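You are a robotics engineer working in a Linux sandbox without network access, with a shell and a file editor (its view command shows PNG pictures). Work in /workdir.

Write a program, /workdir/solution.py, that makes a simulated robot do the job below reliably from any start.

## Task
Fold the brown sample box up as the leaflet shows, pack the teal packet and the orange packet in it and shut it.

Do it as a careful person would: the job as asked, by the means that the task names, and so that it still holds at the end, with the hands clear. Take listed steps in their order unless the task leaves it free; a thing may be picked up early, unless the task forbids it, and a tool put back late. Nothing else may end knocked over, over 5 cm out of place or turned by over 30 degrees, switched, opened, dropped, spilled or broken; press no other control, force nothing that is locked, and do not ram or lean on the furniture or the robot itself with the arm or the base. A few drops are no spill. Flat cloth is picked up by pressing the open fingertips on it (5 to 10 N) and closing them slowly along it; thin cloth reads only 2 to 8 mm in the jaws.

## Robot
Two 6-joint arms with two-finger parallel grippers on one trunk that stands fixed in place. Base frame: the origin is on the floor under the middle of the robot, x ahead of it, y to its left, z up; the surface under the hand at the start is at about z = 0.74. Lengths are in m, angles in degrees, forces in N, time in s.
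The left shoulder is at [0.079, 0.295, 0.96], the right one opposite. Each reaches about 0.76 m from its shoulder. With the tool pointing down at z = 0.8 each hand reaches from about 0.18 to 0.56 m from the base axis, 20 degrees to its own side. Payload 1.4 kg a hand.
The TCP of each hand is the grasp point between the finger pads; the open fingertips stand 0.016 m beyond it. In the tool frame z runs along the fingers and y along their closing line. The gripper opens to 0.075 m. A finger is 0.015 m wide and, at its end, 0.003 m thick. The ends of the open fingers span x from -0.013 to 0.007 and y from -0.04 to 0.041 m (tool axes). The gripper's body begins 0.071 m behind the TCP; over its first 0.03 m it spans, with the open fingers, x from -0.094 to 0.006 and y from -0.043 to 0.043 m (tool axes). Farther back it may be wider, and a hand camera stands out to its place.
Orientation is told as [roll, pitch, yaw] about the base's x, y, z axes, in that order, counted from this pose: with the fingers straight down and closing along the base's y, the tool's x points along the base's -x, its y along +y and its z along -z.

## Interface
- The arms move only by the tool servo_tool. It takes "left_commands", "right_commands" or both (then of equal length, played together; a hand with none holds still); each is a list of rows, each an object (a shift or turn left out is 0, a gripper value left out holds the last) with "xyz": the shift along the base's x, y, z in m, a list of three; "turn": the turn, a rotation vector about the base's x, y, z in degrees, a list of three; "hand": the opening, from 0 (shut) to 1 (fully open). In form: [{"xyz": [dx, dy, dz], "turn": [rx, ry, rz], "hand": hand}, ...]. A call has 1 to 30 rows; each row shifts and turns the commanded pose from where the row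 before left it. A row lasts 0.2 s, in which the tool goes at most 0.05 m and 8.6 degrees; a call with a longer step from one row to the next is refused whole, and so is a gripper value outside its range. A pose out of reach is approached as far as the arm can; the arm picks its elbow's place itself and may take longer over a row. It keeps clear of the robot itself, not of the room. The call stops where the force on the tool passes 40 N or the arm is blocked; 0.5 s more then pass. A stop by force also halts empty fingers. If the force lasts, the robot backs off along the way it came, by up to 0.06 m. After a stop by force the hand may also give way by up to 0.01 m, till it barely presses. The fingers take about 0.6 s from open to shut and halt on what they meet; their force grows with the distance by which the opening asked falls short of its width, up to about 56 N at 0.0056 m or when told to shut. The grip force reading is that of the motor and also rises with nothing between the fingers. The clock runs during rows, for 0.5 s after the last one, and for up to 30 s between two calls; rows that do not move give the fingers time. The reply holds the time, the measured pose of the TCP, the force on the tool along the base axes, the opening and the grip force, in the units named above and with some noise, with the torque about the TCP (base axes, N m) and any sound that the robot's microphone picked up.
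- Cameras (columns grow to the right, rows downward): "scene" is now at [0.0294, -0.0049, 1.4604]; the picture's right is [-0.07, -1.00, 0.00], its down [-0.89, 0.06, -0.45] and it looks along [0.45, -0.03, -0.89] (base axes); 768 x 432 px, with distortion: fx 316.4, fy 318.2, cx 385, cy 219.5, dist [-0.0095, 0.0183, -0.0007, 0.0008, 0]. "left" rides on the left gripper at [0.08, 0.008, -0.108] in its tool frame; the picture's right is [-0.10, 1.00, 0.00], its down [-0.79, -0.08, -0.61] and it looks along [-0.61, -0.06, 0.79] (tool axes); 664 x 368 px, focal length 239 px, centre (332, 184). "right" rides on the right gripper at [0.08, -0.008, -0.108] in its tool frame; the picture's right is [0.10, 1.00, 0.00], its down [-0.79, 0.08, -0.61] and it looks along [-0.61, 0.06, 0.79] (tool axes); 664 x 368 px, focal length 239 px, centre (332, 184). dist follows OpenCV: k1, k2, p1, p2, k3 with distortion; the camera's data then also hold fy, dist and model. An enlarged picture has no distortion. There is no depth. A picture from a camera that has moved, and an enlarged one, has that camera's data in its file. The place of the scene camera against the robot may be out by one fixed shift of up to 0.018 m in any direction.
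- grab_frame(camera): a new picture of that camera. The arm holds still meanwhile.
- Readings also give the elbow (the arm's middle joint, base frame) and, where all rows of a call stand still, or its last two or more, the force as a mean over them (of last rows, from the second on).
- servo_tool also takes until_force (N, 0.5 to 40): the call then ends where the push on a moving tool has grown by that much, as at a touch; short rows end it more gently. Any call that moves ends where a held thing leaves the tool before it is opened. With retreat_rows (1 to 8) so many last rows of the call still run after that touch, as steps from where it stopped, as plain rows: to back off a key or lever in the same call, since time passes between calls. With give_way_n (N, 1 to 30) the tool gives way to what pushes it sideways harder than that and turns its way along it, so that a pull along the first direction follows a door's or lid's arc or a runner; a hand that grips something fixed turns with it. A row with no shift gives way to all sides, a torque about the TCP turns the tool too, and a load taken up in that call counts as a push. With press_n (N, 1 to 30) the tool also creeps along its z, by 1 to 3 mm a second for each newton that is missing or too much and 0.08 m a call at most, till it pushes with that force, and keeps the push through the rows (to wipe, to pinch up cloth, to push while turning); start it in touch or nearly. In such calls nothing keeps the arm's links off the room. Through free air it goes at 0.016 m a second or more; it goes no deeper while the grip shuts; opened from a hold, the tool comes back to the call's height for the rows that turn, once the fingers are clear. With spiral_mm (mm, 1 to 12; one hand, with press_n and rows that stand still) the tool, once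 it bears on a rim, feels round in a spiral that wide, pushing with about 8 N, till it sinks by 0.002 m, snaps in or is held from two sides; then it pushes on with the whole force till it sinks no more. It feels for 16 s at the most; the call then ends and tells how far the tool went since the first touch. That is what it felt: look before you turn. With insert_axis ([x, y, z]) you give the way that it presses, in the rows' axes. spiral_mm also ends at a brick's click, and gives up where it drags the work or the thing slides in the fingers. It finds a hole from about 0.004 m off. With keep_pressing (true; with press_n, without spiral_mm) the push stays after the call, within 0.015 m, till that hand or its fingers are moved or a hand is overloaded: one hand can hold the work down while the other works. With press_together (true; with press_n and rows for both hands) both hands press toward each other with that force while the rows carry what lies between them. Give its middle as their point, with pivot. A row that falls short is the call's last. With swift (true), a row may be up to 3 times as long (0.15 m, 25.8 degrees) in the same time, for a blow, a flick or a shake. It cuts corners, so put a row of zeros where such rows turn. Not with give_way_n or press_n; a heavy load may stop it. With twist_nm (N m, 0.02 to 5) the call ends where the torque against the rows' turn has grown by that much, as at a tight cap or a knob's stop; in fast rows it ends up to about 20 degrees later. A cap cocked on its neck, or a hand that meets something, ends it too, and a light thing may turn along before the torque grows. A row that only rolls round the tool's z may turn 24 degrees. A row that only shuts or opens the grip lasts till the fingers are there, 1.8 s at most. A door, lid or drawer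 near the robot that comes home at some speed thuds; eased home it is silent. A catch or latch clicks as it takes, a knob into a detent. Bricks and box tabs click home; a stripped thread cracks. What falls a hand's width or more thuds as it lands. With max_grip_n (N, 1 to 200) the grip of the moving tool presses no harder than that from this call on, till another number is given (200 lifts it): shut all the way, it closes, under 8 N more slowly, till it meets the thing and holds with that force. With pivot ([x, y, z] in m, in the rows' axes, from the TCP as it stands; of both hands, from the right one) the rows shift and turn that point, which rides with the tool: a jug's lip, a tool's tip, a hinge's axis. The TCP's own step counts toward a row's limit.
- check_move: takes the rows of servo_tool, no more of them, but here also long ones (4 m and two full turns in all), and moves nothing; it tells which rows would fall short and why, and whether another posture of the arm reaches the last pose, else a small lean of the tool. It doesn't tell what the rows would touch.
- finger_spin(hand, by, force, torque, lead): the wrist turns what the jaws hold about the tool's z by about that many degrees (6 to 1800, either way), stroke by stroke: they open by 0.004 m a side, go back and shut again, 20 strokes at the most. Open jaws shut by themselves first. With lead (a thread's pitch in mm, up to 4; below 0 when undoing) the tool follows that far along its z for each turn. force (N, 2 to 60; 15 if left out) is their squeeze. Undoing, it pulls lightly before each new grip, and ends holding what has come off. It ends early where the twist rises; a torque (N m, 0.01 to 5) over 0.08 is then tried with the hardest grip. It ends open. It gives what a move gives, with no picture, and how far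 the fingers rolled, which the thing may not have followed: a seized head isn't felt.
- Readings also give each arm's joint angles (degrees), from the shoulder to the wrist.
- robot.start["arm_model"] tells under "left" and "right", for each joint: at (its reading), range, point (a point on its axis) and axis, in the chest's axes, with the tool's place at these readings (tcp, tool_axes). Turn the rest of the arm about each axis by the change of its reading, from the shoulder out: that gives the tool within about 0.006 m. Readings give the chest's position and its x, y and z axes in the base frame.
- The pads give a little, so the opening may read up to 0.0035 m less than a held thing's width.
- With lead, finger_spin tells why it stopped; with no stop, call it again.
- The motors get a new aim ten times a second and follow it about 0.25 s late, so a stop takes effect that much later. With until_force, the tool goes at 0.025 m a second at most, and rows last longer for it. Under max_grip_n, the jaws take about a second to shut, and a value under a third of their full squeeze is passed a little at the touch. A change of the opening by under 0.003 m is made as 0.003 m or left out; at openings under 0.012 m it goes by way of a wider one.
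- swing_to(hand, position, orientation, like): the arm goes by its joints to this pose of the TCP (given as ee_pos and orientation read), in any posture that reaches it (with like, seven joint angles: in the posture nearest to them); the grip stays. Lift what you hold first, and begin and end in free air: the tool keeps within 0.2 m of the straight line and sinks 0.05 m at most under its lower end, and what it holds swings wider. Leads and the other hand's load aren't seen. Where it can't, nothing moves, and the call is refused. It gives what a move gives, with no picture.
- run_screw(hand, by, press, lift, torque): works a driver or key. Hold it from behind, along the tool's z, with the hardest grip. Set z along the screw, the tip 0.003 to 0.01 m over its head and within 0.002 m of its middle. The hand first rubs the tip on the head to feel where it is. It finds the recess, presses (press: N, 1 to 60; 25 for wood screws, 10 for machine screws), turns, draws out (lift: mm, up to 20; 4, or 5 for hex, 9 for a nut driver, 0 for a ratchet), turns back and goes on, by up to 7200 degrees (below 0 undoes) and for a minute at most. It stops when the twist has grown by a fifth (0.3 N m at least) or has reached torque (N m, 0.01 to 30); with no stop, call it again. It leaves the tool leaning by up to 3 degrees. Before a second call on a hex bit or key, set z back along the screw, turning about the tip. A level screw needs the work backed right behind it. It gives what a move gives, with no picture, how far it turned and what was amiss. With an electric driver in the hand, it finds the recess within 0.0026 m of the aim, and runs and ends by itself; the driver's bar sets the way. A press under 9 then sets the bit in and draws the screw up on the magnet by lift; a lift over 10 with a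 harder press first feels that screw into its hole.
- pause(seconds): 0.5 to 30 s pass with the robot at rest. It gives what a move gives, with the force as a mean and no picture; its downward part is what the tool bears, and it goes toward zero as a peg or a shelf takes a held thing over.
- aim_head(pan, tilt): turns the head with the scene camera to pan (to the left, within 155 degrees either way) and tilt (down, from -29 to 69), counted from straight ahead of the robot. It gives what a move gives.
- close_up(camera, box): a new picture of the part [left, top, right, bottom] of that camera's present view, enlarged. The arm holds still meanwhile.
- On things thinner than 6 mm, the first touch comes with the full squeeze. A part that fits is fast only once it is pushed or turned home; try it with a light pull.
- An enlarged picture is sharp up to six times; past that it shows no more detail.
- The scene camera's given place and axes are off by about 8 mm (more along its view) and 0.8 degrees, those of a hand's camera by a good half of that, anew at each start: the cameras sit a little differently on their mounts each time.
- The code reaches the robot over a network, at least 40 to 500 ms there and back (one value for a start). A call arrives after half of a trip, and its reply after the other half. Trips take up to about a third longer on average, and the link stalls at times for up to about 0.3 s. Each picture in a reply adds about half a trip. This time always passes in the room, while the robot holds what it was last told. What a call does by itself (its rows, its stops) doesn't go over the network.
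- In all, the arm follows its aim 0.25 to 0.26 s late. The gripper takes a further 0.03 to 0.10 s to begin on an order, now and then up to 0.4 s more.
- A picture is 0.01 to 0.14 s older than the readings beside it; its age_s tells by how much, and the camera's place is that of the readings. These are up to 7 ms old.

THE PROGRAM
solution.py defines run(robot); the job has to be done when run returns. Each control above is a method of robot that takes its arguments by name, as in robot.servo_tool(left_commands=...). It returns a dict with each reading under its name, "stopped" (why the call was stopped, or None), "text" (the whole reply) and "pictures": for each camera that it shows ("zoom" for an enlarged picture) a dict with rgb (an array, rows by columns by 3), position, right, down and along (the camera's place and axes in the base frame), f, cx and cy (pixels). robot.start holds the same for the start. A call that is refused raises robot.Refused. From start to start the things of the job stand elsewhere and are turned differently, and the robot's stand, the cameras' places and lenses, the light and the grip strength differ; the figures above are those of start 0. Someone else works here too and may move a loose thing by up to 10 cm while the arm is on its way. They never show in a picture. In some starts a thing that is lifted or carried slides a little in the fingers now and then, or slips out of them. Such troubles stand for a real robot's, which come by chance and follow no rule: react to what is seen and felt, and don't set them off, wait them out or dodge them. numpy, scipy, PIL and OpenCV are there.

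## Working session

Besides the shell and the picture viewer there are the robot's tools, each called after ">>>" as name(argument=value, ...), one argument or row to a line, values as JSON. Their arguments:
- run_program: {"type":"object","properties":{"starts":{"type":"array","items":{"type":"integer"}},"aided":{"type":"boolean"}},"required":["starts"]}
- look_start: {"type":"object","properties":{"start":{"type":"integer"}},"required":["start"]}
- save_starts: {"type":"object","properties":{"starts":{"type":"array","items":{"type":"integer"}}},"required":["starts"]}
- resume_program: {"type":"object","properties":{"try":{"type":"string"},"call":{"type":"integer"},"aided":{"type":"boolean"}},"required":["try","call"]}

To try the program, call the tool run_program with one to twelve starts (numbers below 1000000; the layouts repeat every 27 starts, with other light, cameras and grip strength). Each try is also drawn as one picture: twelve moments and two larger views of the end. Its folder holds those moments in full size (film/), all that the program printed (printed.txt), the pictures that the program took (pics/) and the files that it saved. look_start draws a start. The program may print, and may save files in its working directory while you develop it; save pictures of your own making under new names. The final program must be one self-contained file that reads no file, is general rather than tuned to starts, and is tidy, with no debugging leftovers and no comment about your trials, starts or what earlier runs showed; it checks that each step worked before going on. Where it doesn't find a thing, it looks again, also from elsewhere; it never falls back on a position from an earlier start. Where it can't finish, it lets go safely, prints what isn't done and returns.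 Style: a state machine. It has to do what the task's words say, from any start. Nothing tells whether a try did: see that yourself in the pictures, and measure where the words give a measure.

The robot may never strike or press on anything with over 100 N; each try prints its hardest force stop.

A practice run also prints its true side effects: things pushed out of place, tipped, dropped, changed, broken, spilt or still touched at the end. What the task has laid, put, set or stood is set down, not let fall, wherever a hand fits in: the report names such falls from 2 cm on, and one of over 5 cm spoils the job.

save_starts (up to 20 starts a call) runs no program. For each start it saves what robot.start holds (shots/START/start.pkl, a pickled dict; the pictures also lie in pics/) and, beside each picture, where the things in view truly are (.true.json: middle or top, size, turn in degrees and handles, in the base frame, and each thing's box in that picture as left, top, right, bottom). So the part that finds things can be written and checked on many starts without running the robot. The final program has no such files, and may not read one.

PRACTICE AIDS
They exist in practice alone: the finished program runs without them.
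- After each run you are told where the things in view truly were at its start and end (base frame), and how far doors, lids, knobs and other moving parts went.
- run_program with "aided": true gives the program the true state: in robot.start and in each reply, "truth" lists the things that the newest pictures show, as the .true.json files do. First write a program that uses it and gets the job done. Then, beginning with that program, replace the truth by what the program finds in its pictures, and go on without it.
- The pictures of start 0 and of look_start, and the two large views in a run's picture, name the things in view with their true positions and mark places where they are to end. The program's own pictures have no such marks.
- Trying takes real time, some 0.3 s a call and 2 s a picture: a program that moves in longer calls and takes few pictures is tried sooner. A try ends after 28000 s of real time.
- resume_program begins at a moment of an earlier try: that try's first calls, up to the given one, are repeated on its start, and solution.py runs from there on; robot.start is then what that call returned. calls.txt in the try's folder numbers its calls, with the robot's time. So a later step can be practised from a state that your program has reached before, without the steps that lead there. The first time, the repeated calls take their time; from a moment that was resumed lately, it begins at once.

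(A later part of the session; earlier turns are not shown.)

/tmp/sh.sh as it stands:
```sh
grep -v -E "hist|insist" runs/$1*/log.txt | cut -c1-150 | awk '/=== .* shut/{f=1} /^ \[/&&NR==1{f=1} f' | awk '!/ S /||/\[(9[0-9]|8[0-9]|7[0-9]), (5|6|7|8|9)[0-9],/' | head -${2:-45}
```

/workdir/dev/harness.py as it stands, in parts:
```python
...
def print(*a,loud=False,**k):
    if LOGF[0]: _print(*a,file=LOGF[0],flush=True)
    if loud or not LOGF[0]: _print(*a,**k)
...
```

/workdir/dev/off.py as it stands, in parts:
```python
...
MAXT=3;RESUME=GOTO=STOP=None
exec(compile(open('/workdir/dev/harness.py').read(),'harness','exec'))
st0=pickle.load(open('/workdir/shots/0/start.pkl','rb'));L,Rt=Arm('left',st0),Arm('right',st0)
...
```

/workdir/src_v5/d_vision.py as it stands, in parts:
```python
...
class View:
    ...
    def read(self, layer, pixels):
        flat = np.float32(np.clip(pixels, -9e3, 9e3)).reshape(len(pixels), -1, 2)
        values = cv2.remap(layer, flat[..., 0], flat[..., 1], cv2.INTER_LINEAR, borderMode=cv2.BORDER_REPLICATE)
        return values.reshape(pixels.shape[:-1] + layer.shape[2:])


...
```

```bash
cd /workdir; sh /tmp/sh.sh 094_start73 62; echo; echo ======59; sh /tmp/sh.sh 094_start59 48
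```

```text
=== 1140 t=2173 real=3070 shut (380,-30) yaw 179.0 b=33 l=37 fl=52 w+=103 w-=100
 [1146] look m=0.56/634 moved 0,0 err 5.8 8.3 0.9 l[,0,-3,,0] r[2,1,1]
 [1158] S [ 0 -7  0] 0 tilt 0 [82, 54, 52, 103, 100] r[-1 54 54][-1  1  5] l[ -1 -69  38][-1 -2  2]
 [1161] S [ 0 -7  0] 0 tilt 0 [88, 57, 52, 103, 100] r[ 2 44 57][ 2  2 -1] l[ -1 -69  38][-1 -2  2]
 [1163] held 60 (380,-24) yaw 178.9 b=88 l=56 fl=52 w+=103 w-=100
 [1164] S [ 0 -6  0] 0 tilt 0 [88, 56, 52, 103, 100] r[ 0 42 61][0 0 3] l[  -3 -101   48][-3 -1  2]
 [1167] S [ 0 -8  0] 0 tilt 0 [88, 56, 52, 103, 100] r[ 0 41 62][ 0 -1  4] l[   2 -107   82][ 2 -3  2]
 [1171] look m=0.60/439 moved 7,0 err 5.4 7.6 0.8 b=88/88 l=56/55 l[0,4,2] r[-2,-4,,0]
 [1172] S [ -1 -12   0] 0 tilt 0 [90, 64, 52, 103, 100] r[ 3 41 50][ 3 -1  0] l[   0 -105   84][0 0 1]
 [1173] S [ -1 -12   0] 0 tilt 0 [90, 64, 52, 103, 100] r[ 3 41 50][ 3 -1  0] l[   1 -105   82][ 1 -1  2]
 [1176] look m=0.59/398 moved 5,0 err 5.4 8.3 1.1 b=91/90 l=65/64 l[,0,-3,,0] r[2,3,2]
 [1177] S [ -1 -12   0] 0 tilt 0 [90, 65, 80, 103, 100] r[ 0 39 53][ 2 -1  0] l[  1 -75  59][ 1 -7 -1]
 [1178] S [ -1 -12   0] 0 tilt 0 [89, 65, 97, 103, 100] r[ 0 39 53][ 2 -1  0] l[  2 -63  52][  2 -10  -4]
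 [1179] S [ -1 -12   0] 0 tilt 0 [90, 64, 104, 103, 100] r[ 0 39 53][ 2 -1  0] l[  3 -58  52][  3 -16  -9]
 [1180] S [ -1 -13   0] 0 tilt 0 [90, 62, 113, 103, 100] r[ 0 39 53][ 2 -1  0] l[  3 -52  53][  3 -16 -11]
 [1183] look m=0.58/388 moved 1,0 err 5.8 8.2 1.2 b=91/90 l=64/62 fl=88/114 l[1,5,1] r[-2,-3,-1]
 [1184] S [ -2 -18   0] 1 tilt 0 [90, 62, 122, 103, 100] r[ 3 41 53][3 4 3] l[  2 -60  54][  3 -16 -10]
 [1185] S [ -2 -18   0] 1 tilt 0 [90, 63, 122, 103, 100] r[ 2 41 55][ 2  4 -1] l[  2 -60  54][  3 -16 -10]
 [1186] S [ -2 -18   0] 1 tilt 0 [88, 65, 118, 103, 100] r[ 2 39 57][ 2  2 -2] l[  2 -59  54][  3 -15 -10]
 [1187] S [ -2 -18   0] 1 tilt 0 [87, 65, 132, 103, 100] r[ 2 39 57][ 2  2 -2] l[  1 -48  54][  1 -11  -5]
 [1188] S [ -2 -18   0] 1 tilt 0 [87, 65, 130, 103, 100] r[ 2 39 58][ 2  2 -1] l[  0 -52  54][ 0 -7 -2]
 [1189] S [ -2 -18   0] 1 tilt 0 [87, 66, 126, 103, 100] r[ 2 39 58][ 2  2 -1] l[  0 -54  53][ 0 -5 -1]
 [1192] look m=0.60/404 moved 5,1 err 5.7 7.9 1.0 b=87/87 l=66/66 fl=126/126 l[-2,-5,,0] r[1,2,3]
 [1193] S [ -1 -18   0] 2 tilt 0 [90, 63, 131, 103, 100] r[ 0 35 60][ 0  1 10] l[  2 -40  51][-1 -5 -3]
 [1194] S [ -2 -19   0] 1 tilt 0 [90, 64, 131, 103, 100] r[-1 33 58][-1 -1 20] l[  2 -41  51][-1 -6 -3]
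 [1195] S [ -3 -21   0] 1 tilt 0 [90, 66, 131, 103, 100] r[-1 31 56][-1 -3 29] l[  1 -43  51][-2 -8 -3]
 [1196] S [ -3 -21   0] 1 tilt 0 [90, 66, 131, 103, 100] r[-1 30 55][-1 -4 36] l[  1 -43  51][-2 -8 -3]
 [1197] S [ -4 -23   0] 1 tilt 0 [90, 70, 140, 103, 100] r[-2 26 50][-2 -8 31] l[ -1 -48  54][-1  2  2]
 [1198] S [ -6 -28   0] 1 tilt 0 [89, 73, 140, 103, 100] r[-5 22 48][ -5 -12  29] l[ -2 -54  53][-2  5  5]
 [1201] look m=0.61/364 moved 12,0 err 5.5 8.4 1.2 b=89/89 l=74/73 fl=97/140 l[1,2,1] r[-1,-2,,1]
 [1202] S [ -6 -31   0] 1 tilt 0 [90, 72, 140, 103, 100] r[ 2 33 47][ 2 -1 28] l[ -1 -52  54][-3  2  5]
 [1203] S [ -6 -33   0] 1 tilt 0 [90, 72, 141, 103, 100] r[ 2 31 47][ 2 -3 28] l[ -2 -55  54][-2  4  6]
 [1206] look m=0.60/378 moved 5,1 err 5.6 8.6 1.3 b=90/90 l=73/72 fl=105/141 l[-2,-3,,1] r[1,2,3]
 [1207] S [ -7 -33   0] 0 tilt 0 [90, 72, 141, 103, 100] r[ 0 32 49][ 0 -2 30] l[  2 -45  55][-2  4  6]
 [1208] S [ -9 -41   0] 0 tilt 0 [90, 72, 141, 103, 100] r[-2 24 49][ -2 -10  30] l[  0 -53  55][0 6 7]
 [1209] S [ -9 -42   0] 0 tilt 0 [90, 72, 141, 103, 100] r[-2 24 49][ -2 -10  30] l[  0 -54  55][0 8 9]
 [1210] S [ -9 -43   0] 1 tilt 0 [90, 72, 142, 103, 100] r[-3 23 49][ -3 -11  30] l[  0 -56  55][ 0  9 10]
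 [1213] look m=0.60/384 moved 10,0 err 5.5 8.7 1.0 b=90/90 l=73/72 fl=138/142 l[1,1,0] r[-1,-1,,0]
 [1214] S [ -7 -55   0] 0 tilt 0 [87, 83, 93, 103, 100] r[ 1 30 42][ 1 -3 11] l[ -3 -97  75][-3  0  1]
 [1215] S [ -7 -55   0] 0 tilt 0 [89, 93, 87, 103, 100] r[ 2 27 30][ 2 -6  7] l[ -3 -97  74][-3  0  0]
 [1216] S [ -7 -55   0] 0 tilt 0 [87, 92, 88, 103, 100] r[ 1 29 35][ 1 -4  2] l[ -3 -97  75][-3  0  1]
 [1217] S [ -7 -55   0] 0 tilt 0 [87, 89, 90, 103, 100] r[ 2 30 38][ 2 -3  1] l[ -3 -97  75][-3  0  1]
 [1218] S [ -7 -55   0] 0 tilt 0 [76, 58, 85, 103, 100] r[ 5 49 85][ 5 -1 -3] l[   0 -101   78][ 0  1 -1]
 [1222] look m=0.50/559 moved 12,0 err 5.5 8.2 0.6 b=84/74 l=48/58 fl=90/85 l[-1,,0,,2] r[-1,,5,,0]
TROUBLE [1222] shut: the lid has sprung open []
     l err [ 0.4 -1.1 -0.6] [-0.2 -0.3 -0.1] w 0.0189 F [-0.2, -0.5, -2.8]
     r err [ 2.2 -0.3  1.3] [-0.1 -0.5  0.2] w 0.07 F [-1.9, 0.1, -1.2]
shut: the lid has sprung open
=== 1222 t=2333 real=3338 recover (389,25) yaw 179.4 b=74 l=58 fl=85 w+=103 w-=100
 [1232] look m=0.57/528 moved 0,0 err 4.9 8.3 1.0 b=51/52 l=52/51 fl=85/85 l[1,0,6] r[,0,-1,,2]
=== 1232 t=2364 real=3374 shut (389,25) yaw 179.3 b=52 l=51 fl=85 w+=103 w-=100
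 [1237] look m=0.63/475 moved 0,0 err 5.0 8.3 1.0 l[,0,-1,,1] r[-1,-1,,2]
 [1247] S [0 1 0] 0 tilt 0 [75, 58, 85, 103, 100] r[ 0 77 50][0 3 2] l[  0 -67  33][ 0  0 -3]
 [1249] S [0 1 0] 0 tilt 0 [85, 65, 85, 103, 100] r[ 0 54 50][0 1 1] l[ -1 -67  33][-1  0 -3]
 [1250] S [0 1 0] 0 tilt 0 [86, 70, 85, 103, 100] r[ 0 41 57][ 0 -1 -1] l[ -1 -67  33][-1  0 -3]
 [1252] held 60 (390,23) yaw 179.3 tilt 1 b=86 l=68 fl=85 w+=103 w-=100
 [1253] S [-1  1  0] 0 tilt 0 [86, 68, 85, 103, 100] r[-1 40 60][-1 -2  2] l[ -3 -98  47][-3  2  1]
 [1256] S [-1  0  0] 0 tilt 0 [85, 69, 85, 103, 100] r[-1 40 61][-1 -2  3] l[  0 -90  64][0 1 1]
 [1259] look m=0.57/400 moved 1,0 err 5.0 7.8 1.1 b=86/85 l=68/69 l[-1,,1,,0] r[,0,,0,-1]
 [1260] S [-1  0  0] 0 tilt 0 [85, 69, 85, 103, 100] r[ 0 38 57][-1 -2  2] l[  1 -90  63][1 1 0]
 [1263] look m=0.57/399 moved 1,0 err 5.1 8.0 1.1 b=85/85 l=69/69 l[,0,-1,,0] r[,0,-1,,2]
 [1264] S [-1 -1  0] 0 tilt 0 [84, 69, 87, 103, 100] r[ 0 39 61][-1 -2  3] l[  2 -71  61][ 2 -3  1]

======59
=== 825 t=1615 real=2211 shut (372,-70) yaw -165.0 b=33 l=36 fl=52 w+=103 w-=99
 [831] look m=0.60/565 moved 0,0 err 4.8 8.5 1.2 w-=104/99 l[4,1,1] r[,2,-2,-1]
 [841] S [ 0 -4  0] 0 tilt 0 [88, 52, 52, 103, 99] r[-2 55 50][-2  2  1] l[  3 -69  35][ 3 -2 -1]
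 [843] S [ 1 -3  0] -1 tilt 0 [90, 56, 52, 103, 99] r[ 0 42 60][0 0 2] l[  3 -69  35][ 3 -2 -1]
 [845] held 60 (370,-68) yaw -165.5 b=90 l=56 fl=52 w+=103 w-=99
 [846] S [ 1 -3  0] -1 tilt 0 [90, 56, 52, 103, 99] r[ 0 41 62][ 0 -1  4] l[  1 -99  46][1 1 0]
 [848] S [ 1 -3  0] -1 tilt 0 [90, 56, 52, 103, 99] r[ 0 41 62][ 0 -1  4] l[   1 -102   79][1 2 0]
 [851] look m=0.62/373 moved 4,0 err 4.9 8.7 1.6 b=92/90 l=55/56 w-=104/99 l[0,0,1] r[-1,-2,,2]
 [852] S [ 1 -4  0] -1 tilt 0 [90, 68, 52, 103, 99] r[ 2 40 52][ 2 -2  2] l[   3 -100   79][ 1  1 -1]
 [853] S [ 1 -4  0] -1 tilt 0 [90, 68, 52, 103, 99] r[ 2 40 52][ 2 -2  2] l[   2 -101   79][2 3 0]
 [857] look m=0.62/341 moved 0,0 err 5.3 8.2 1.6 b=93/90 l=67/68 w-=104/99 l[,1,-1,,1] r[,3,-1,,0]
 [858] S [1 0 0] -1 tilt 0 [87, 76, 68, 103, 99] r[-3 40 49][ 1 -2  0] l[ -1 -73  57][-1 -5 -3]
 [859] S [1 0 0] -1 tilt 0 [86, 77, 73, 103, 99] r[-2 41 48][ 2 -1 -1] l[  2 -68  53][  2 -15  -3]
 [860] S [1 0 0] -1 tilt 0 [86, 77, 74, 103, 99] r[-2 41 48][ 2 -1 -1] l[  2 -67  53][  2 -25  -8]
 [861] S [2 1 0] -1 tilt 0 [86, 77, 74, 103, 99] r[-2 41 48][ 2 -1 -1] l[  2 -66  53][  2 -35 -13]
 [862] S [1 1 0] -1 tilt 0 [86, 77, 74, 103, 99] r[-2 42 48][ 2  0 -1] l[  3 -65  54][  3 -40 -14]
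 [865] look m=0.61/356 moved 6,0 err 5.5 7.8 1.5 b=90/86 l=75/77 fl=83/74 w-=104/99 l[,3,,3,-1] r[,0,-1,,0]
 [866] S [ 0 11  0] 1 tilt 0 [86, 78, 71, 103, 99] r[-1 43 51][-1  6  1] l[  1 -65  54][  4 -31 -12]
 [867] S [ 1 14  1] 1 tilt 1 [86, 78, 72, 103, 99] r[ 0 45 53][ 0  8 -4] l[  1 -61  55][  4 -27 -11]
 [868] S [ 1 16  2] 1 tilt 2 [86, 78, 72, 103, 99] r[-1 46 56][-1  9 -6] l[  1 -61  55][  4 -27 -11]
 [869] S [ 1 20  0] 1 tilt 0 [86, 77, 74, 103, 99] r[-2 50 54][-2 13 -8] l[  1 -52  54][  1 -25 -10]
 [870] S [ 1 20  0] 1 tilt 0 [86, 77, 74, 103, 99] r[-2 50 54][-2 13 -8] l[  1 -52  54][  1 -21  -8]
 [871] S [ 1 20  0] 1 tilt 0 [86, 77, 74, 103, 99] r[-2 50 55][-2 13 -7] l[  1 -53  54][  1 -18  -6]
 [872] S [ 1 20  0] 1 tilt 0 [87, 76, 74, 103, 99] r[-2 50 55][-2 13 -7] l[  1 -53  54][  1 -15  -5]
 [875] look m=0.60/382 moved 17,1 err 5.6 8.9 1.8 b=88/87 l=76/76 fl=78/74 w-=104/99 l[0,0,2] r[,2,-1,,1]
 [876] S [ 0 22  0] 1 tilt 0 [86, 78, 71, 103, 99] r[-4 37 54][-4  3  1] l[  1 -66  57][ -2 -12  -5]
 [877] S [ 0 22  0] 1 tilt 0 [87, 82, 56, 103, 99] r[-4 36 48][-4  2  2] l[ -1 -64  58][ -4 -10  -4]
 [878] S [ 0 30  0] 1 tilt 0 [87, 85, 52, 103, 99] r[-5 43 46][-5  9  0] l[  0 -55  53][  0 -16  -4]
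 [881] look m=0.62/356 moved 11,0 err 6.8 7.5 0.9 b=90/87 l=83/85 fl=54/52 w-=104/99 l[,5,,0,-1] r[,1,-1,,0]
 [882] S [-1 29  0] 1 tilt 0 [89, 81, 50, 103, 99] r[-2 33 46][-2  0  1] l[ -1 -98  72][-1 -1 -2]
 [883] S [ 0 29  0] 1 tilt 0 [90, 84, 42, 103, 99] r[-2 29 41][-2 -4  4] l[ -1 -98  72][-1 -1 -2]
 [884] S [ 0 29  0] 1 tilt 0 [90, 85, 38, 103, 99] r[-1 29 40][-1 -4  7] l[ -1 -98  72][-1 -1 -2]
 [885] S [ 0 29  0] 1 tilt 0 [90, 85, 35, 103, 99] r[-2 29 40][-2 -4 10] l[ -1 -98  72][-1 -1 -2]
 [886] S [ 0 28  0] 1 tilt 0 [78, 59, 41, 103, 99] r[-2 47 90][-2 -3  2] l[  -3 -101   76][-3  1 -3]
 [890] look m=0.54/469 moved 3,0 err 6.3 8.6 1.5 b=81/77 l=57/59 fl=90/41 w-=104/99 l[-3,-1,,1] r[0,4,2]
TROUBLE [890] shut: the lid has sprung open []
     l err [ 2.4 -0.1 -2.2] [-0.  -0.5  0.3] w 0.019 F [2.8, -2.6, -2.7]
     r err [-1.1  1.   1.2] [0.1 0.  0.2] w 0.0699 F [10.5, 2.4, -1.4]
shut: the lid has sprung open
=== 890 t=1764 real=2474 recover (379,-98) yaw -164.2 b=77 l=59 fl=41 w+=103 w-=99
 [900] look m=0.63/630 moved 0,0 err 5.5 8.7 1.1 b=52/51 l=50/50 fl=41/41 l[2,2,1] r[,2,-2,,2]
=== 900 t=1796 real=2517 shut (379,-98) yaw -164.2 b=51 l=50 fl=41 w+=103 w-=99
 [905] look m=0.65/474 moved 0,0 err 5.3 8.8 1.3 l[,0,-1,,0] r[,2,-2,,2]
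 [912] S [ 0 -3  0] 0 tilt 0 [75, 58, 41, 103, 99] r[ 0 75 50][0 0 1] l[  3 -71  31][ 3 -4 -5]
 [913] S [ 0 -3  0] 0 tilt 0 [87, 62, 41, 103, 99] r[-1 53 51][-1  0  2] l[  3 -70  31][ 3 -3 -5]
 [914] S [ 0 -3  0] 0 tilt 0 [87, 66, 41, 103, 99] r[ 1 41 60][ 1 -1  2] l[  3 -70  31][ 3 -3 -5]
 [916] held 60 (378,-95) yaw -164.4 b=87 l=66 fl=41 w+=103 w-=99
 [917] S [ 0 -3  0] 0 tilt 0 [87, 66, 41, 103, 99] r[ 2 40 61][ 2 -2  3] l[  0 -98  50][0 2 4]
```

```bash
cd /workdir && for s in 67 73; do echo "=== $s"; grep -v -E "hist|insist" runs/094_start$s/log.txt | awk '/=== .* lock_front/{f=1} /=== .* raise_back/{f=0} f' | cut -c1-165 | head -95; done
```

```text
=== 67
=== 373 t=807 real=1129 lock_front (384,-17) yaw -179.4 s+=85 fe+=89 be+=91 s-=85 fe-=92 be-=94 f=50
 [373] carry to [ 0.38  -0.024] 165
 [373] pinch right side+ (23, 0, 0, -1)
 [378] look m=0.64/218 moved 1,0 err 2.5 -4.8 -0.4 r[,1,-1,,0]
 [388] look m=0.61/222 moved 5,1 err 3.0 -3.8 -0.4 r[,1,,1,-1]
 [394] look m=0.57/515 moved 1,0 err 2.9 -4.4 -0.5 l[,0,-1,,2] r[2,1,1]
 [402] L [0 0] l [  23 -179   73] [  22 -180   72] [84, 89, 50, 1, 1] [ 4 -1  1] 0
 [403] L [0 0] l [  21 -180   33] [  21 -180   32] [84, 89, 50, 1, 1] [ 1 -1  4] 0
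 [404] L [0 0] l [  21 -179   33] [  23 -180   31] [84, 89, 50, 1, 1] [0 1 0] 0
 [405] L [0 0] l [  22 -162   54] [  23 -162   54] [84, 89, 50, 1, 1] [ 0 -1 -3] 0
 [406] L [0 0] l [  23 -139   73] [  23 -137   73] [84, 89, 62, 1, 1] [ 0 -1 -4] 0
 [407] L [0 0] l [  22 -112   82] [  23 -108   81] [84, 89, 77, 3, 2] [ 4 -3  0] 0
 [408] L [0 0] l [ 22 -81  86] [ 23 -75  85] [84, 90, 90, 6, 5] [ 4 -4  0] 1
 [409] L [0 0] l [ 23 -77  83] [ 23 -64  81] [84, 92, 91, 10, 7] [ 6 -6  2] 0
 [410] L [0 0] l [ 23 -73  82] [ 22 -55  80] [84, 97, 91, 14, 10] [ 5 -7  4] 0
 [411] L [0 0] l [ 22 -62  76] [ 22 -43  74] [84, 102, 91, 36, 12] [ 4 -7  5] 0
 [412] L [0 0] l [ 23 -56  68] [ 21 -36  66] [84, 102, 91, 55, 12] [ 4 -7  3] 0
 [413] L [0 0] l [ 21 -51  63] [ 21 -32  57] [84, 102, 92, 64, 14] [ 6 -7  5] 0
 [414] L [0 0] l [ 16 -43  57] [ 22 -30  42] [84, 102, 91, 59, 32] [ 1 -3  9] 0
 [415] L [0 0] l [ 15 -44  54] [ 28 -37  34] [84, 101, 91, 55, 43] [-1  1  8] 0
 [416] L [0 0] l [ 15 -43  52] [ 35 -43  29] [85, 101, 91, 54, 44] [-2  0  9] 0
 [417] L [0 0] l [ 15 -45  51] [ 42 -50  26] [85, 100, 91, 55, 46] [-4  3  4] 0
 [418] L [0 0] l [ 17 -44  42] [ 48 -55  14] [86, 96, 91, 56, 59] [-2  1  6] 0
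 [419] L [0 0] l [ 34 -46  26] [ 52 -62  13] [87, 89, 87, 66, 68] [-1  4  0] 0
 [420] L [0 0] l [ 34 -45  30] [ 44 -63  21] [87, 89, 86, 64, 65] [ 0  3 -1] 0
 [421] L [0 0] l [ 26 -53  36] [ 35 -66  28] [87, 89, 86, 64, 64] [ 0  2 -2] 0
 [422] L [0 0] l [ 17 -47  32] [ 29 -62  20] [87, 89, 86, 64, 65] [ 6 -2  5] 0
 [423] L [0 0] l [ 19 -48  28] [ 34 -64  15] [87, 89, 86, 65, 68] [-1  1  4] 0
 [425] L [0 0] l [ 20 -47  27] [ 22 -47  22] [87, 90, 88, 66, 77] [ 5 -4  4] 0
 [426] L [0 0] l [ 20 -46  27] [ 22 -47  16] [87, 90, 88, 66, 77] [ 4 -3  7] 0
 [428] L [0 0] l [ 18 -51  22] [ 22 -49  14] [88, 92, 91, 68, 87] [2 1 6] 0
 [429] L [0 0] l [ 16 -50  13] [ 22 -49   5] [88, 92, 91, 70, 91] [1 0 5] 0
   !! 431 servo_tool ['stopped in row 2 (left hand): the held thing left the tool; the comman']
 [433] squeezed 0.0095 0.0092 4.1 [90.1, 67.2, 112.7]
 [436] squeezed 0.0 0.0087 34.8 [90.5, 67.0, 112.9]
 [441] look m=0.58/347 moved 5,0 err 3.3 -3.7 -0.7 be-=90/94 t=82/66 i=98/114 l[,2,,4,-1] r[2,2,2]
 [447] bear 10 [-6.6, -1.2, 15.1] [-54. -56.  50.] (380,-24) yaw 166.8 be+=91 be-=94
 [449] squeezed 0.013 0.013 1.7 [89.6, 69.0, 106.4]
 [451] squeezed 0.0095 0.0092 7.2 [90.2, 69.3, 110.7]
 [453] squeezed 0.0 0.0087 26.2 [90.2, 69.3, 110.8]
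 [454] bear 15 [3.6, 0.8, 18.4] [-54. -55.  47.] (380,-24) yaw 166.8 be+=91 be-=94
 [456] squeezed 0.013 0.0131 2.3 [90.1, 68.0, 107.1]
 [458] squeezed 0.0095 0.0093 6.1 [90.2, 68.1, 111.9]
 [460] squeezed 0.0 0.0086 35.7 [90.4, 67.7, 112.3]
 [461] bear 21 [-0.1, 1.1, 24.7] [-53. -51.  42.] (380,-22) yaw 166.7 be+=91 be-=94
 [463] squeezed 0.013 0.0129 1.0 [89.7, 67.1, 108.5]
 [465] squeezed 0.0095 0.0092 8.1 [90.2, 67.6, 112.3]
 [467] squeezed 0.0 0.0086 36.5 [90.4, 67.2, 112.7]
 [468] bear 28 [-2.4, 0.4, 24.5] [-54. -51.  42.] (380,-22) yaw 166.7 be+=91 be-=94
 [470] squeezed 0.013 0.0129 1.5 [89.7, 67.3, 108.4]
 [472] squeezed 0.0095 0.0092 8.1 [90.2, 67.8, 112.1]
 [474] squeezed 0.0 0.0087 36.3 [90.3, 67.4, 112.6]
 [475] bear 0 [-13.1, -1.7, 1.1] [-58. -54.  54.] (380,-22) yaw 166.7 be+=91 be-=94
TROUBLE [475] lock_front: the tabs did not click home ['press_tabs']
     l err [4.3 2.3 4.7] [ 0.  -1.4  0.8] w 0.0086 F [0.1, 0.6, 3.6]
     r err [ 4.3  2.1 12. ] [ 1.  -0.9 -0.1] w 0.0 F [-13.1, -1.7, 1.1]
lock_front: the tabs did not click home
=== 475 t=971 real=1440 recover (380,-22) yaw 166.7 be+=91 be-=94
 [489] look m=0.61/659 moved 0,0 err 3.1 -4.6 -0.6 f=52/53 t=57/40 i=53/68 l[2,1,2] r[,2,-1,,0]
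=== 489 t=998 real=1476 lock_front (375,-21) yaw 168.0 s+=85 fe+=88 be+=91 s-=85 fe-=88 be-=94 f=53 t=40 i=68
 [494] look m=0.57/492 moved 0,0 err 3.1 -4.3 -0.6 t=57/40 i=53/68 l[2,1,1] r[3,0,0]
 [504] L [0 0] l [ 22 -91  70] [ 22 -91  71] [85, 88, 53, 40, 68] [-1 -1 -1] 0
 [505] L [0 0] l [ 23 -70  40] [ 22 -68  38] [85, 88, 55, 41, 71] [ 3 -2  4] 0
 [506] L [0 0] l [ 20 -58  46] [ 21 -57  45] [85, 88, 53, 40, 68] [ 1  0 -4] 0
 [507] L [0 0] l [ 20 -53  52] [ 23 -48  55] [85, 88, 59, 40, 68] [-1 -2 -4] 2
 [508] L [0 0] l [ 21 -41  57] [ 25 -31  60] [85, 88, 81, 40, 68] [-2 -2 -4] 2
 [509] L [0 0] l [ 21 -34  54] [ 26 -23  55] [85, 89, 83, 40, 68] [ 4 -4  1] 4
 [510] L [0 0] l [ 21 -32  45] [ 27 -20  44] [85, 89, 83, 40, 68] [ 5 -7  0] 2
 [512] L [0 0] l [ 20 -46  32] [ 22 -50  27] [86, 89, 85, 44, 82] [ 1 -1  2] 0
 [513] L [0 0] l [ 20 -48  27] [ 24 -54  21] [86, 89, 86, 46, 86] [-1  1  3] 0
 [515] L [0 0] l [ 21 -50  25] [ 22 -47  22] [86, 89, 88, 51, 93] [-1 -2  2] 0
 [517] L [0 0] l [ 21 -51  21] [ 22 -49  14] [87, 92, 91, 54, 100] [-1 -1  4] 0
 [518] L [0 0] l [ 20 -52  13] [ 22 -49   5] [87, 92, 90, 58, 101] [ 0 -1  5] 0
   !! 520 servo_tool ['stopped in row 2 (left hand): the held thing left the tool; the comman']
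 [522] squeezed 0.0095 0.0093 2.9 [90.5, 62.9, 116.7]
 [525] squeezed 0.0 0.0088 33.0 [90.5, 62.6, 117.1]
 [530] look m=0.59/357 moved 2,1 err 3.4 -4.1 -0.6 be-=90/94 t=82/61 i=98/118 l[1,1,1] r[,1,-2,,0]
 [538] bear 10 [-2.0, -0.8, 12.8] [-56. -68.  46.] (376,-24) yaw 169.1 be+=91 be-=94
 [540] squeezed 0.013 0.0128 1.4 [90.1, 69.2, 106.3]
 [542] squeezed 0.0095 0.0104 2.1 [90.4, 70.7, 108.6]
 [544] squeezed 0.0 0.0088 37.3 [90.4, 70.7, 109.4]
 [545] bear 15 [2.4, -0.4, 17.5] [-56. -67.  44.] (377,-27) yaw 170.4 be+=90 be-=94
 [547] squeezed 0.013 0.0126 0.0 [90.4, 70.9, 107.8]
 [549] squeezed 0.0095 0.0102 3.9 [90.4, 71.2, 108.9]
 [551] squeezed 0.0 0.0091 26.9 [90.5, 71.2, 109.0]
 [552] bear 21 [2.6, -0.9, 22.1] [-57. -66.  42.] (377,-27) yaw 170.8 be+=90 be-=94
 [554] squeezed 0.013 0.013 0.0 [90.3, 72.0, 106.8]
 [556] squeezed 0.0095 0.0108 1.5 [90.5, 72.1, 107.1]
 [558] squeezed 0.0 0.0089 36.7 [90.5, 72.1, 108.0]
 [559] bear 28 [-5.4, -0.8, 20.7] [-57. -65.  43.] (377,-27) yaw 170.8 be+=90 be-=94
 [561] squeezed 0.013 0.0129 0.1 [90.4, 73.0, 105.8]
 [563] squeezed 0.0095 0.0132 0.1 [90.5, 74.2, 104.6]
 [565] squeezed 0.0 0.0088 37.0 [90.5, 74.1, 106.1]
 [566] bear 0 [6.4, 0.9, -1.5] [-60. -66.  51.] (377,-27) yaw 169.6 be+=90 be-=94
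TROUBLE [566] lock_front: the tabs did not click home ['press_tabs']
=== 73
=== 367 t=810 real=1100 lock_front (375,-149) yaw -167.1 s+=86 fe+=87 be+=92 s-=78 fe-=77 be-=92 f=49
 [367] carry to [ 0.38  -0.141] -135
 [367] pinch right side+ (23, 0, 0, 1)
 [373] look m=0.49/386 moved 0,0 err 7.1 8.9 0.9 r[0,0,2]
 [384] look m=0.50/389 moved 6,1 err 6.9 8.5 1.1 r[0,1,0]
 [391] look m=0.50/448 moved 0,0 err 6.6 8.8 1.1 l[,1,,0,-2] r[0,2,3]
 [403] L [0 0] l [   0 -180   71] [   0 -180   72] [86, 87, 49, 1, 0] [-1 -3  0] 0
 [404] L [0 0] l [   0 -181   31] [   1 -180   32] [86, 87, 49, 1, 0] [ 1 -1  2] 0
 [405] L [0 0] l [   0 -181   31] [   0 -179   33] [86, 87, 49, 1, 0] [ 0 -2  1] 0
 [406] L [0 0] l [   1 -158   57] [   0 -161   57] [86, 87, 49, 1, 0] [ 1 -5  1] 0
 [407] L [0 0] l [  -1 -144   70] [  -1 -141   71] [86, 87, 55, 1, 0] [ 0 -7  0] 0
 [408] L [0 0] l [   0 -139   73] [   0 -135   72] [86, 87, 58, 1, 0] [ 1 -8 -1] 0
 [409] L [0 0] l [   0 -110   83] [   0 -107   80] [86, 88, 75, 3, 2] [ 1 -7  1] 0
 [410] L [0 0] l [  0 -82  83] [  0 -77  82] [86, 90, 90, 5, 4] [  2 -16   0] 0
 [411] L [0 0] l [  0 -75  83] [  0 -64  81] [86, 90, 91, 7, 6] [  1 -11   1] 0
 [412] L [0 0] l [  0 -72  82] [  0 -57  80] [85, 93, 91, 11, 9] [  0 -13   0] 0
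 [413] L [0 0] l [  0 -64  79] [  0 -46  73] [85, 107, 92, 21, 12] [  0 -15   2] 0
 [414] L [0 0] l [  0 -54  70] [  0 -37  62] [85, 109, 92, 40, 13] [  0 -12   2] 0
 [415] L [0 0] l [  0 -50  65] [  0 -34  51] [85, 110, 92, 40, 26] [ 0 -4  5] 0
 [416] L [0 0] l [  1 -49  56] [ -1 -35  44] [85, 107, 92, 37, 50] [0 7 6] 0
 [417] L [0 0] l [  0 -49  52] [ -1 -36  38] [85, 106, 91, 36, 57] [0 4 7] 0
 [418] L [0 0] l [  1 -42  43] [ -2 -38  25] [85, 97, 91, 33, 74] [1 2 4] 0
 [419] L [0 0] l [  1 -37  34] [ -3 -47  20] [85, 95, 91, 34, 82] [ 0 14  2] 0
 [420] L [0 0] l [  1 -41  33] [ -4 -58  25] [85, 89, 87, 37, 84] [ 1 12  1] 0
 [421] L [0 0] l [  0 -49  42] [ -5 -67  33] [85, 89, 84, 34, 79] [ 0 13 -1] 0
 [422] L [0 0] l [  0 -50  33] [ -4 -67  17] [85, 89, 86, 35, 90] [0 3 5] 0
 [423] L [0 0] l [  0 -52  20] [ -4 -66  11] [85, 89, 88, 38, 103] [ 1 -6  2] 0
 [424] L [0 0] l [  0 -48  29] [ -5 -63  19] [85, 89, 86, 34, 94] [ 1 -7  1] 0
 [426] L [0 0] l [  3 -44  30] [  0 -47  22] [86, 90, 90, 34, 100] [-1  0  2] 0
 [427] L [0 0] l [  3 -45  22] [  0 -47  13] [86, 90, 89, 35, 106] [-1  2  5] 0
   !! 428 servo_tool ['stopped in row 2 (left hand): the held thing left the tool; the comman']
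 [430] L [0 0] l [  3 -47  22] [  0 -49  14] [86, 90, 90, 36, 115] [-1  6  1] 0
 [431] L [0 0] l [  3 -48  18] [  0 -49   5] [86, 90, 90, 36, 116] [ 0 -9  6] 0
 [436] squeezed 0.0095 0.0101 7.1 [90.5, 55.1, 120.9]
 [439] squeezed 0.0 0.0088 26.2 [90.6, 58.6, 120.7]
 [445] look m=0.49/311 moved 3,0 err 7.6 8.3 0.9 t=82/59 i=98/120 l[-1,,0,,3] r[-1,,0,,1]
 [451] bear 10 [0.4, 0.9, 12.8] [ 53. -53.  50.] (381,-148) yaw -136.2 be+=92 be-=92
 [453] squeezed 0.013 0.0129 1.5 [90.1, 55.2, 117.5]
   !! 454 servo_tool ['stopped in row 2 (left hand): the held thing left the tool; the comman']
 [456] squeezed 0.0095 0.008 48.6 [90.6, 57.6, 121.7]
 [458] squeezed 0.0 0.0084 30.2 [90.6, 58.5, 120.9]
 [459] bear 15 [-0.3, 3.5, 16.2] [ 56. -54.  48.] (381,-148) yaw -136.5 be+=92 be-=92
 [461] squeezed 0.013 0.0112 2.8 [90.4, 54.5, 120.2]
   !! 462 servo_tool ['stopped in row 2 (left hand): the held thing left the tool; the comman']
 [465] squeezed 0.0095 0.0091 5.2 [90.5, 59.7, 119.4]
 [467] squeezed 0.0 0.0084 35.8 [90.5, 59.8, 119.6]
 [468] bear 21 [1.0, 1.7, 23.3] [ 57. -55.  48.] (381,-149) yaw -136.6 be+=92 be-=92
 [470] squeezed 0.013 0.0119 2.2 [90.4, 54.2, 119.8]
 [472] squeezed 0.0095 0.0098 4.8 [90.5, 57.2, 120.2]
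 [474] squeezed 0.0 0.0084 28.1 [90.6, 58.4, 120.9]
 [475] bear 28 [-3.1, 3.0, 31.6] [ 59. -56.  45.] (381,-149) yaw -136.5 be+=92 be-=92
 [477] squeezed 0.013 0.0119 2.9 [90.4, 54.1, 119.9]
 [479] squeezed 0.0095 0.0098 5.0 [90.5, 57.4, 120.1]
 [481] squeezed 0.0 0.0084 28.7 [90.6, 58.4, 120.9]
 [482] bear 0 [2.0, 2.7, -6.6] [ 58. -49.  52.] (381,-150) yaw -136.6 be+=92 be-=92
TROUBLE [482] lock_front: the tabs did not click home ['press_tabs']
     l err [-2.9 -0.6 11.1] [-0.5  0.6  0.2] w 0.0084 F [2.0, -2.1, 0.4]
     r err [ 5.  -3.6  6.2] [ 1.  -0.4 -0.5] w 0.0 F [2.0, 2.7, -6.6]
lock_front: the tabs did not click home
=== 482 t=1003 real=1444 recover (381,-150) yaw -136.6 be+=92 be-=92
 [497] look m=0.54/724 moved 0,0 err 7.6 8.3 0.8 fe-=87/83 f=52/52 t=53/34 i=55/71 l[-1,-2,-1] r[3,0,1]
=== 497 t=1035 real=1482 lock_front (382,-146) yaw -137.9 s+=86 fe+=88 be+=92 s-=85 fe-=83 be-=92 f=52 t=34 i=71
 [503] look m=0.47/488 moved 0,0 err 7.3 8.2 0.9 fe-=87/83 t=53/34 i=55/71 l[-1,,1,-2] r[2,1,3]
 [513] L [0 0] l [-22 -91  70] [-22 -91  70] [86, 88, 52, 34, 71] [ 1 -2 -3] 0
 [514] L [0 0] l [-20 -67  38] [-22 -68  38] [86, 88, 58, 36, 77] [ 1 -5  5] 0
 [515] L [0 0] l [-23 -62  45] [-24 -62  47] [86, 88, 52, 34, 72] [ 1 -1 -3] 0
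 [516] L [0 0] l [-22 -53  54] [-23 -48  57] [86, 88, 58, 34, 72] [ 1 -7  1] 2
 [517] L [0 0] l [-22 -42  53] [-23 -31  61] [86, 88, 76, 34, 72] [ 0 -8  0] 1
 [518] L [0 0] l [-22 -38  57] [-23 -25  67] [86, 88, 80, 34, 72] [ 0 -7  0] 3
 [519] L [0 0] l [-22 -32  53] [-23 -21  60] [86, 88, 81, 34, 72] [ 1 -8  0] 4
 [520] L [0 0] l [-22 -31  46] [-23 -20  50] [86, 88, 79, 34, 72] [  0 -13  -1] 4
 [522] L [0 0] l [-21 -42  34] [-22 -50  27] [86, 89, 87, 36, 82] [  0 -16   2] 0
 [523] L [0 0] l [-21 -45  26] [-23 -58  19] [86, 89, 88, 36, 93] [ 2 10  1] 0
 [525] L [0 0] l [-21 -47  24] [-22 -47  22] [86, 89, 88, 39, 102] [ -1 -12   0] 0
 [527] L [0 0] l [-21 -49  18] [-22 -49  14] [86, 91, 90, 46, 107] [1 5 4] 0
 [531] squeezed 0.0095 0.0101 5.2 [90.5, 57.6, 120.0]
 [534] squeezed 0.0 0.0088 27.3 [90.6, 58.9, 120.5]
 [539] look m=0.52/295 moved 5,1 err 7.7 8.1 0.7 t=82/59 i=98/120 l[-1,-1,,2] r[0,1,1]
 [544] bear 10 [0.6, -0.6, 13.0] [ 51. -56.  51.] (387,-148) yaw -137.4 be+=92 be-=92
 [546] squeezed 0.013 0.0115 2.5 [90.4, 54.9, 119.8]
   !! 547 servo_tool ['stopped in row 2 (left hand): the held thing left the tool; the comman']
 [549] squeezed 0.0095 0.008 48.9 [90.6, 57.7, 121.6]
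 [551] squeezed 0.0 0.0084 30.2 [90.6, 58.6, 120.8]
 [552] bear 15 [-1.1, -2.2, 17.3] [ 52. -56.  50.] (387,-149) yaw -137.8 be+=92 be-=92
 [554] squeezed 0.013 0.0112 2.7 [90.4, 54.8, 120.3]
   !! 555 servo_tool ['stopped in row 2 (left hand): the held thing left the tool; the comman']
 [557] squeezed 0.0095 0.0091 5.2 [90.5, 59.9, 119.4]
 [559] squeezed 0.0 0.0084 36.1 [90.5, 60.0, 119.5]
 [560] bear 21 [-1.4, -3.5, 26.3] [ 52. -56.  48.] (387,-148) yaw -137.8 be+=92 be-=92
 [562] squeezed 0.013 0.0115 1.8 [90.4, 54.8, 120.0]
 [564] squeezed 0.0095 0.008 49.6 [90.6, 57.4, 121.9]
 [566] squeezed 0.0 0.0084 29.8 [90.6, 58.2, 121.1]
 [567] bear 28 [-3.0, -5.3, 31.7] [ 52. -58.  45.] (387,-148) yaw -137.8 be+=92 be-=92
 [569] squeezed 0.013 0.0115 3.9 [90.5, 54.1, 120.9]
   !! 570 servo_tool ['stopped in row 2 (left hand): the held thing left the tool; the comman']
```

```bash
cd /workdir && cat dev/off.py | head -60; ls runs/094_start73/obs_04* runs/094_start67/obs_04*; cat > /tmp/t1.py <<'EOF'
import sys,glob; sys.path.insert(0,'/workdir/dev')
from off import *
import pickle
for run in sorted(glob.glob('/workdir/runs/094*')+glob.glob('/workdir/runs/089*')):
    log=open(run+'/log.txt').read().split('\n')
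    a=[l for l in log if l.startswith('===') and 'lock_front' in l][0]
    i=log.index(a)
    j=[k for k in range(i,len(log)) if 'squeezed' in log[k] or log[k].startswith('TROUBLE')][0]
    L=[l for l in log[i:j] if ' L ' in l]
    import re
    A=np.array([eval(re.findall(r'\[\d+, -?\d+, -?\d+, -?\d+, -?\d+\]',l)[0]) for l in L])
    k=np.argmax(A[:,4]>30)
    print(run[-11:],a.split('yaw')[1][:62],'| max fe+',A[:,1].max(),'tpk',A[:,3].max(),'at i>30',A[k],'n',len(L),'|',log[j].split('squeezed')[-1][-22:])
EOF
python3 /tmp/t1.py
```

```text
"""offline: whole program + harness, with checkpoints"""
import glob,pickle,sys,json,time
for f in sorted(glob.glob('/workdir/src/*.py')): exec(compile(open(f).read(),f,'exec'))
MAXT=3;RESUME=GOTO=STOP=None
exec(compile(open('/workdir/dev/harness.py').read(),'harness','exec'))
st0=pickle.load(open('/workdir/shots/0/start.pkl','rb'));L,Rt=Arm('left',st0),Arm('right',st0)
def ck(f): return pickle.load(open(glob.glob('/workdir/runs/'+f+'*')[0],'rb'))[0]
def obs(f): return pickle.load(open(glob.glob('/workdir/runs/'+f+'*')[0],'rb'))
def draw(carton,view,col=(0,255,0),im=None,k=1):
    if im is None: im=cv2.resize(view.rgb[...,::-1].copy(),None,fx=k,fy=k)
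    o=Outline(carton,view)
    for p,n,t,a,b,fr in zip(o.pixels,o.normal,o.tangent,o.inner,o.outer,o.free):
        for d in {a,b}:
            q=(p+n*d+.5)*k-.5
            cv2.line(im,tuple(np.int32((q-t*1.5)*16)),tuple(np.int32((q+t*1.5)*16)),col if fr else (255,255,0),1,cv2.LINE_AA,4)
    return im
def mont(ims,cols,f='/workdir/pics/m.png',size=None):
    size=size or ims[0].shape[1::-1]
    ims=[cv2.resize(i,size,interpolation=cv2.INTER_AREA) for i in ims];ims+=[np.zeros_like(ims[0])]*(-len(ims)%cols)
    cv2.imwrite(f,np.vstack([np.hstack(ims[k:k+cols]) for k in range(0,len(ims),cols)]))
def posed(arm,pose,w=PINCHED):
    a=Arm(arm.name,st0);a.joints=a.wanted=a.joints_for(pose);a.pose=pose;a.width=a.opening=w;return a
def bodies(arm,pose,w=PINCHED): return np.vstack(arm.bodies(arm.joints_for(pose),w))
def fmt(r): return '   --    ' if r[0] is None else f'{r[1]:5.2f} '+str(r[0].choice).replace(' ','')
def cyl(x,y,r=.028,h=.055): return np.array([[x+r*np.cos(a),y+r*np.sin(a),TABLE+z] for a in np.arange(0,6.28,.5) for z in(.01,.03,h)])
def fix(views):
    for v in views:
        v.play=np.zeros((6,6))
        if v.arm:
            a=v.arm;a.__dict__.setdefault('drift',np.zeros(6));a.joints=v.joints;a.pose=a.pose_of(a.joints);v.play=a.play_of(v.position)
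    return views
runs/094_start67/obs_0441.pkl
runs/094_start67/obs_0489.pkl
runs/094_start67/obs_0494.pkl
runs/094_start73/obs_0445.pkl
runs/094_start73/obs_0497.pkl
089_start41  -165.0 s+=86 fe+=88 be+=91 s-=86 fe-=92 be-=94 f=50 | max fe+ 99 tpk 98 at i>30 [90 91 90 98 43] n 27 | .4 [90.3, 79.7, 100.6]
089_start43  -166.6 s+=85 fe+=89 be+=91 s-=86 fe-=88 be-=92 f=49 | max fe+ 98 tpk 98 at i>30 [91 93 91 98 32] n 26 | 2.9 [90.1, 80.8, 99.2]
089_start44  -150.5 s+=85 fe+=89 be+=92 s-=85 fe-=92 be-=93 f=49 | max fe+ 104 tpk 96 at i>30 [ 85 103  91  56  42] n 26 | .4 [89.8, 70.4, 107.7]
089_start45  -163.1 s+=86 fe+=88 be+=91 s-=86 fe-=91 be-=91 f=49 | max fe+ 99 tpk 98 at i>30 [86 98 91 62 37] n 27 | .5 [90.2, 71.6, 108.6]
089_start46  -165.5 s+=86 fe+=86 be+=92 s-=77 fe-=76 be-=94 f=49 | max fe+ 121 tpk 96 at i>30 [ 83 110  92  54  33] n 27 | .9 [89.8, 70.4, 107.9]
089_start48  -149.8 s+=86 fe+=89 be+=91 s-=85 fe-=92 be-=89 f=45 | max fe+ 98 tpk 98 at i>30 [88 94 91 80 34] n 26 | .4 [90.1, 70.1, 107.8]
089_start51  179.1 s+=85 fe+=92 be+=90 s-=84 fe-=89 be-=90 f=48 | max fe+ 106 tpk 68 at i>30 [ 85 104  91  56  38] n 24 | .9 [90.5, 67.3, 112.4]
089_start52  164.3 s+=85 fe+=89 be+=89 s-=85 fe-=92 be-=90 f=49 | max fe+ 98 tpk 98 at i>30 [90 90 88 97 40] n 21 | .0 [89.7, 78.0, 102.1]
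089_start55  -165.0 s+=86 fe+=89 be+=92 s-=86 fe-=87 be-=90 f=49 | max fe+ 97 tpk 97 at i>30 [90 89 86 84 48] n 22 | .9 [90.5, 79.6, 100.8]
089_start56  179.3 s+=86 fe+=90 be+=91 s-=86 fe-=92 be-=95 f=49 | max fe+ 102 tpk 98 at i>30 [91 93 91 98 37] n 33 | .0 [89.8, 70.4, 107.8]
089_start57  -165.0 s+=85 fe+=88 be+=91 s-=86 fe-=89 be-=90 f=49 | max fe+ 98 tpk 98 at i>30 [90 90 90 98 37] n 27 | .5 [89.9, 70.8, 109.4]
089_start58  -160.8 s+=86 fe+=88 be+=92 s-=86 fe-=88 be-=94 f=49 | max fe+ 98 tpk 98 at i>30 [91 91 90 98 33] n 25 | .3 [89.8, 70.4, 107.6]
094_start59  -166.0 s+=85 fe+=89 be+=90 s-=86 fe-=92 be-=95 f=49 | max fe+ 102 tpk 98 at i>30 [91 91 90 98 41] n 27 | .2 [90.4, 80.3, 100.2]
094_start60  -149.3 s+=86 fe+=89 be+=91 s-=85 fe-=87 be-=89 f=49 | max fe+ 111 tpk 98 at i>30 [90 90 88 97 35] n 29 | .7 [89.7, 75.7, 104.2]
094_start61  -178.2 s+=86 fe+=89 be+=92 s-=86 fe-=92 be-=95 f=49 | max fe+ 98 tpk 98 at i>30 [90 90 88 97 38] n 25 | .0 [90.2, 72.4, 107.7]
094_start63  -150.2 s+=86 fe+=89 be+=92 s-=86 fe-=92 be-=89 f=49 | max fe+ 98 tpk 98 at i>30 [86 97 91 68 33] n 23 | .2 [90.0, 72.0, 108.2]
094_start64  -165.1 s+=85 fe+=89 be+=91 s-=84 fe-=91 be-=94 f=49 | max fe+ 101 tpk 88 at i>30 [86 95 91 63 54] n 25 | .1 [90.2, 69.7, 110.3]
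094_start65  -166.0 s+=86 fe+=89 be+=91 s-=86 fe-=89 be-=93 f=49 | max fe+ 97 tpk 98 at i>30 [90 91 90 98 37] n 24 | .3 [89.6, 70.7, 106.0]
094_start67  -179.4 s+=85 fe+=89 be+=91 s-=85 fe-=92 be-=94 f=50 | max fe+ 102 tpk 70 at i>30 [ 84 102  91  59  32] n 26 | .1 [90.1, 67.2, 112.7]
094_start73  -167.1 s+=86 fe+=87 be+=92 s-=78 fe-=77 be-=92 f=49 | max fe+ 110 tpk 40 at i>30 [ 85 107  92  37  50] n 26 | .1 [90.5, 55.1, 120.9]
094_start74  -165.7 s+=85 fe+=90 be+=91 s-=86 fe-=91 be-=91 f=45 | max fe+ 97 tpk 98 at i>30 [91 91 90 98 38] n 27 | .3 [89.7, 70.6, 107.0]
094_start76  -149.9 s+=85 fe+=88 be+=90 s-=85 fe-=93 be-=90 f=50 | max fe+ 103 tpk 98 at i>30 [91 91 88 97 32] n 21 | .5 [90.0, 70.1, 108.1]
094_start77  -167.2 s+=85 fe+=83 be+=96 s-=85 fe-=90 be-=87 f=48 b=4 | max fe+ 104 tpk 60 at i>30 [ 83 103  92  52  39] n 28 | 8.0 [70.6, 15.1, 68.0]
094_start80  -150.2 s+=86 fe+=88 be+=92 s-=85 fe-=91 be-=94 f=44 | max fe+ 98 tpk 98 at i>30 [90 90 88 98 36] n 24 | .0 [90.2, 78.5, 101.6]
```

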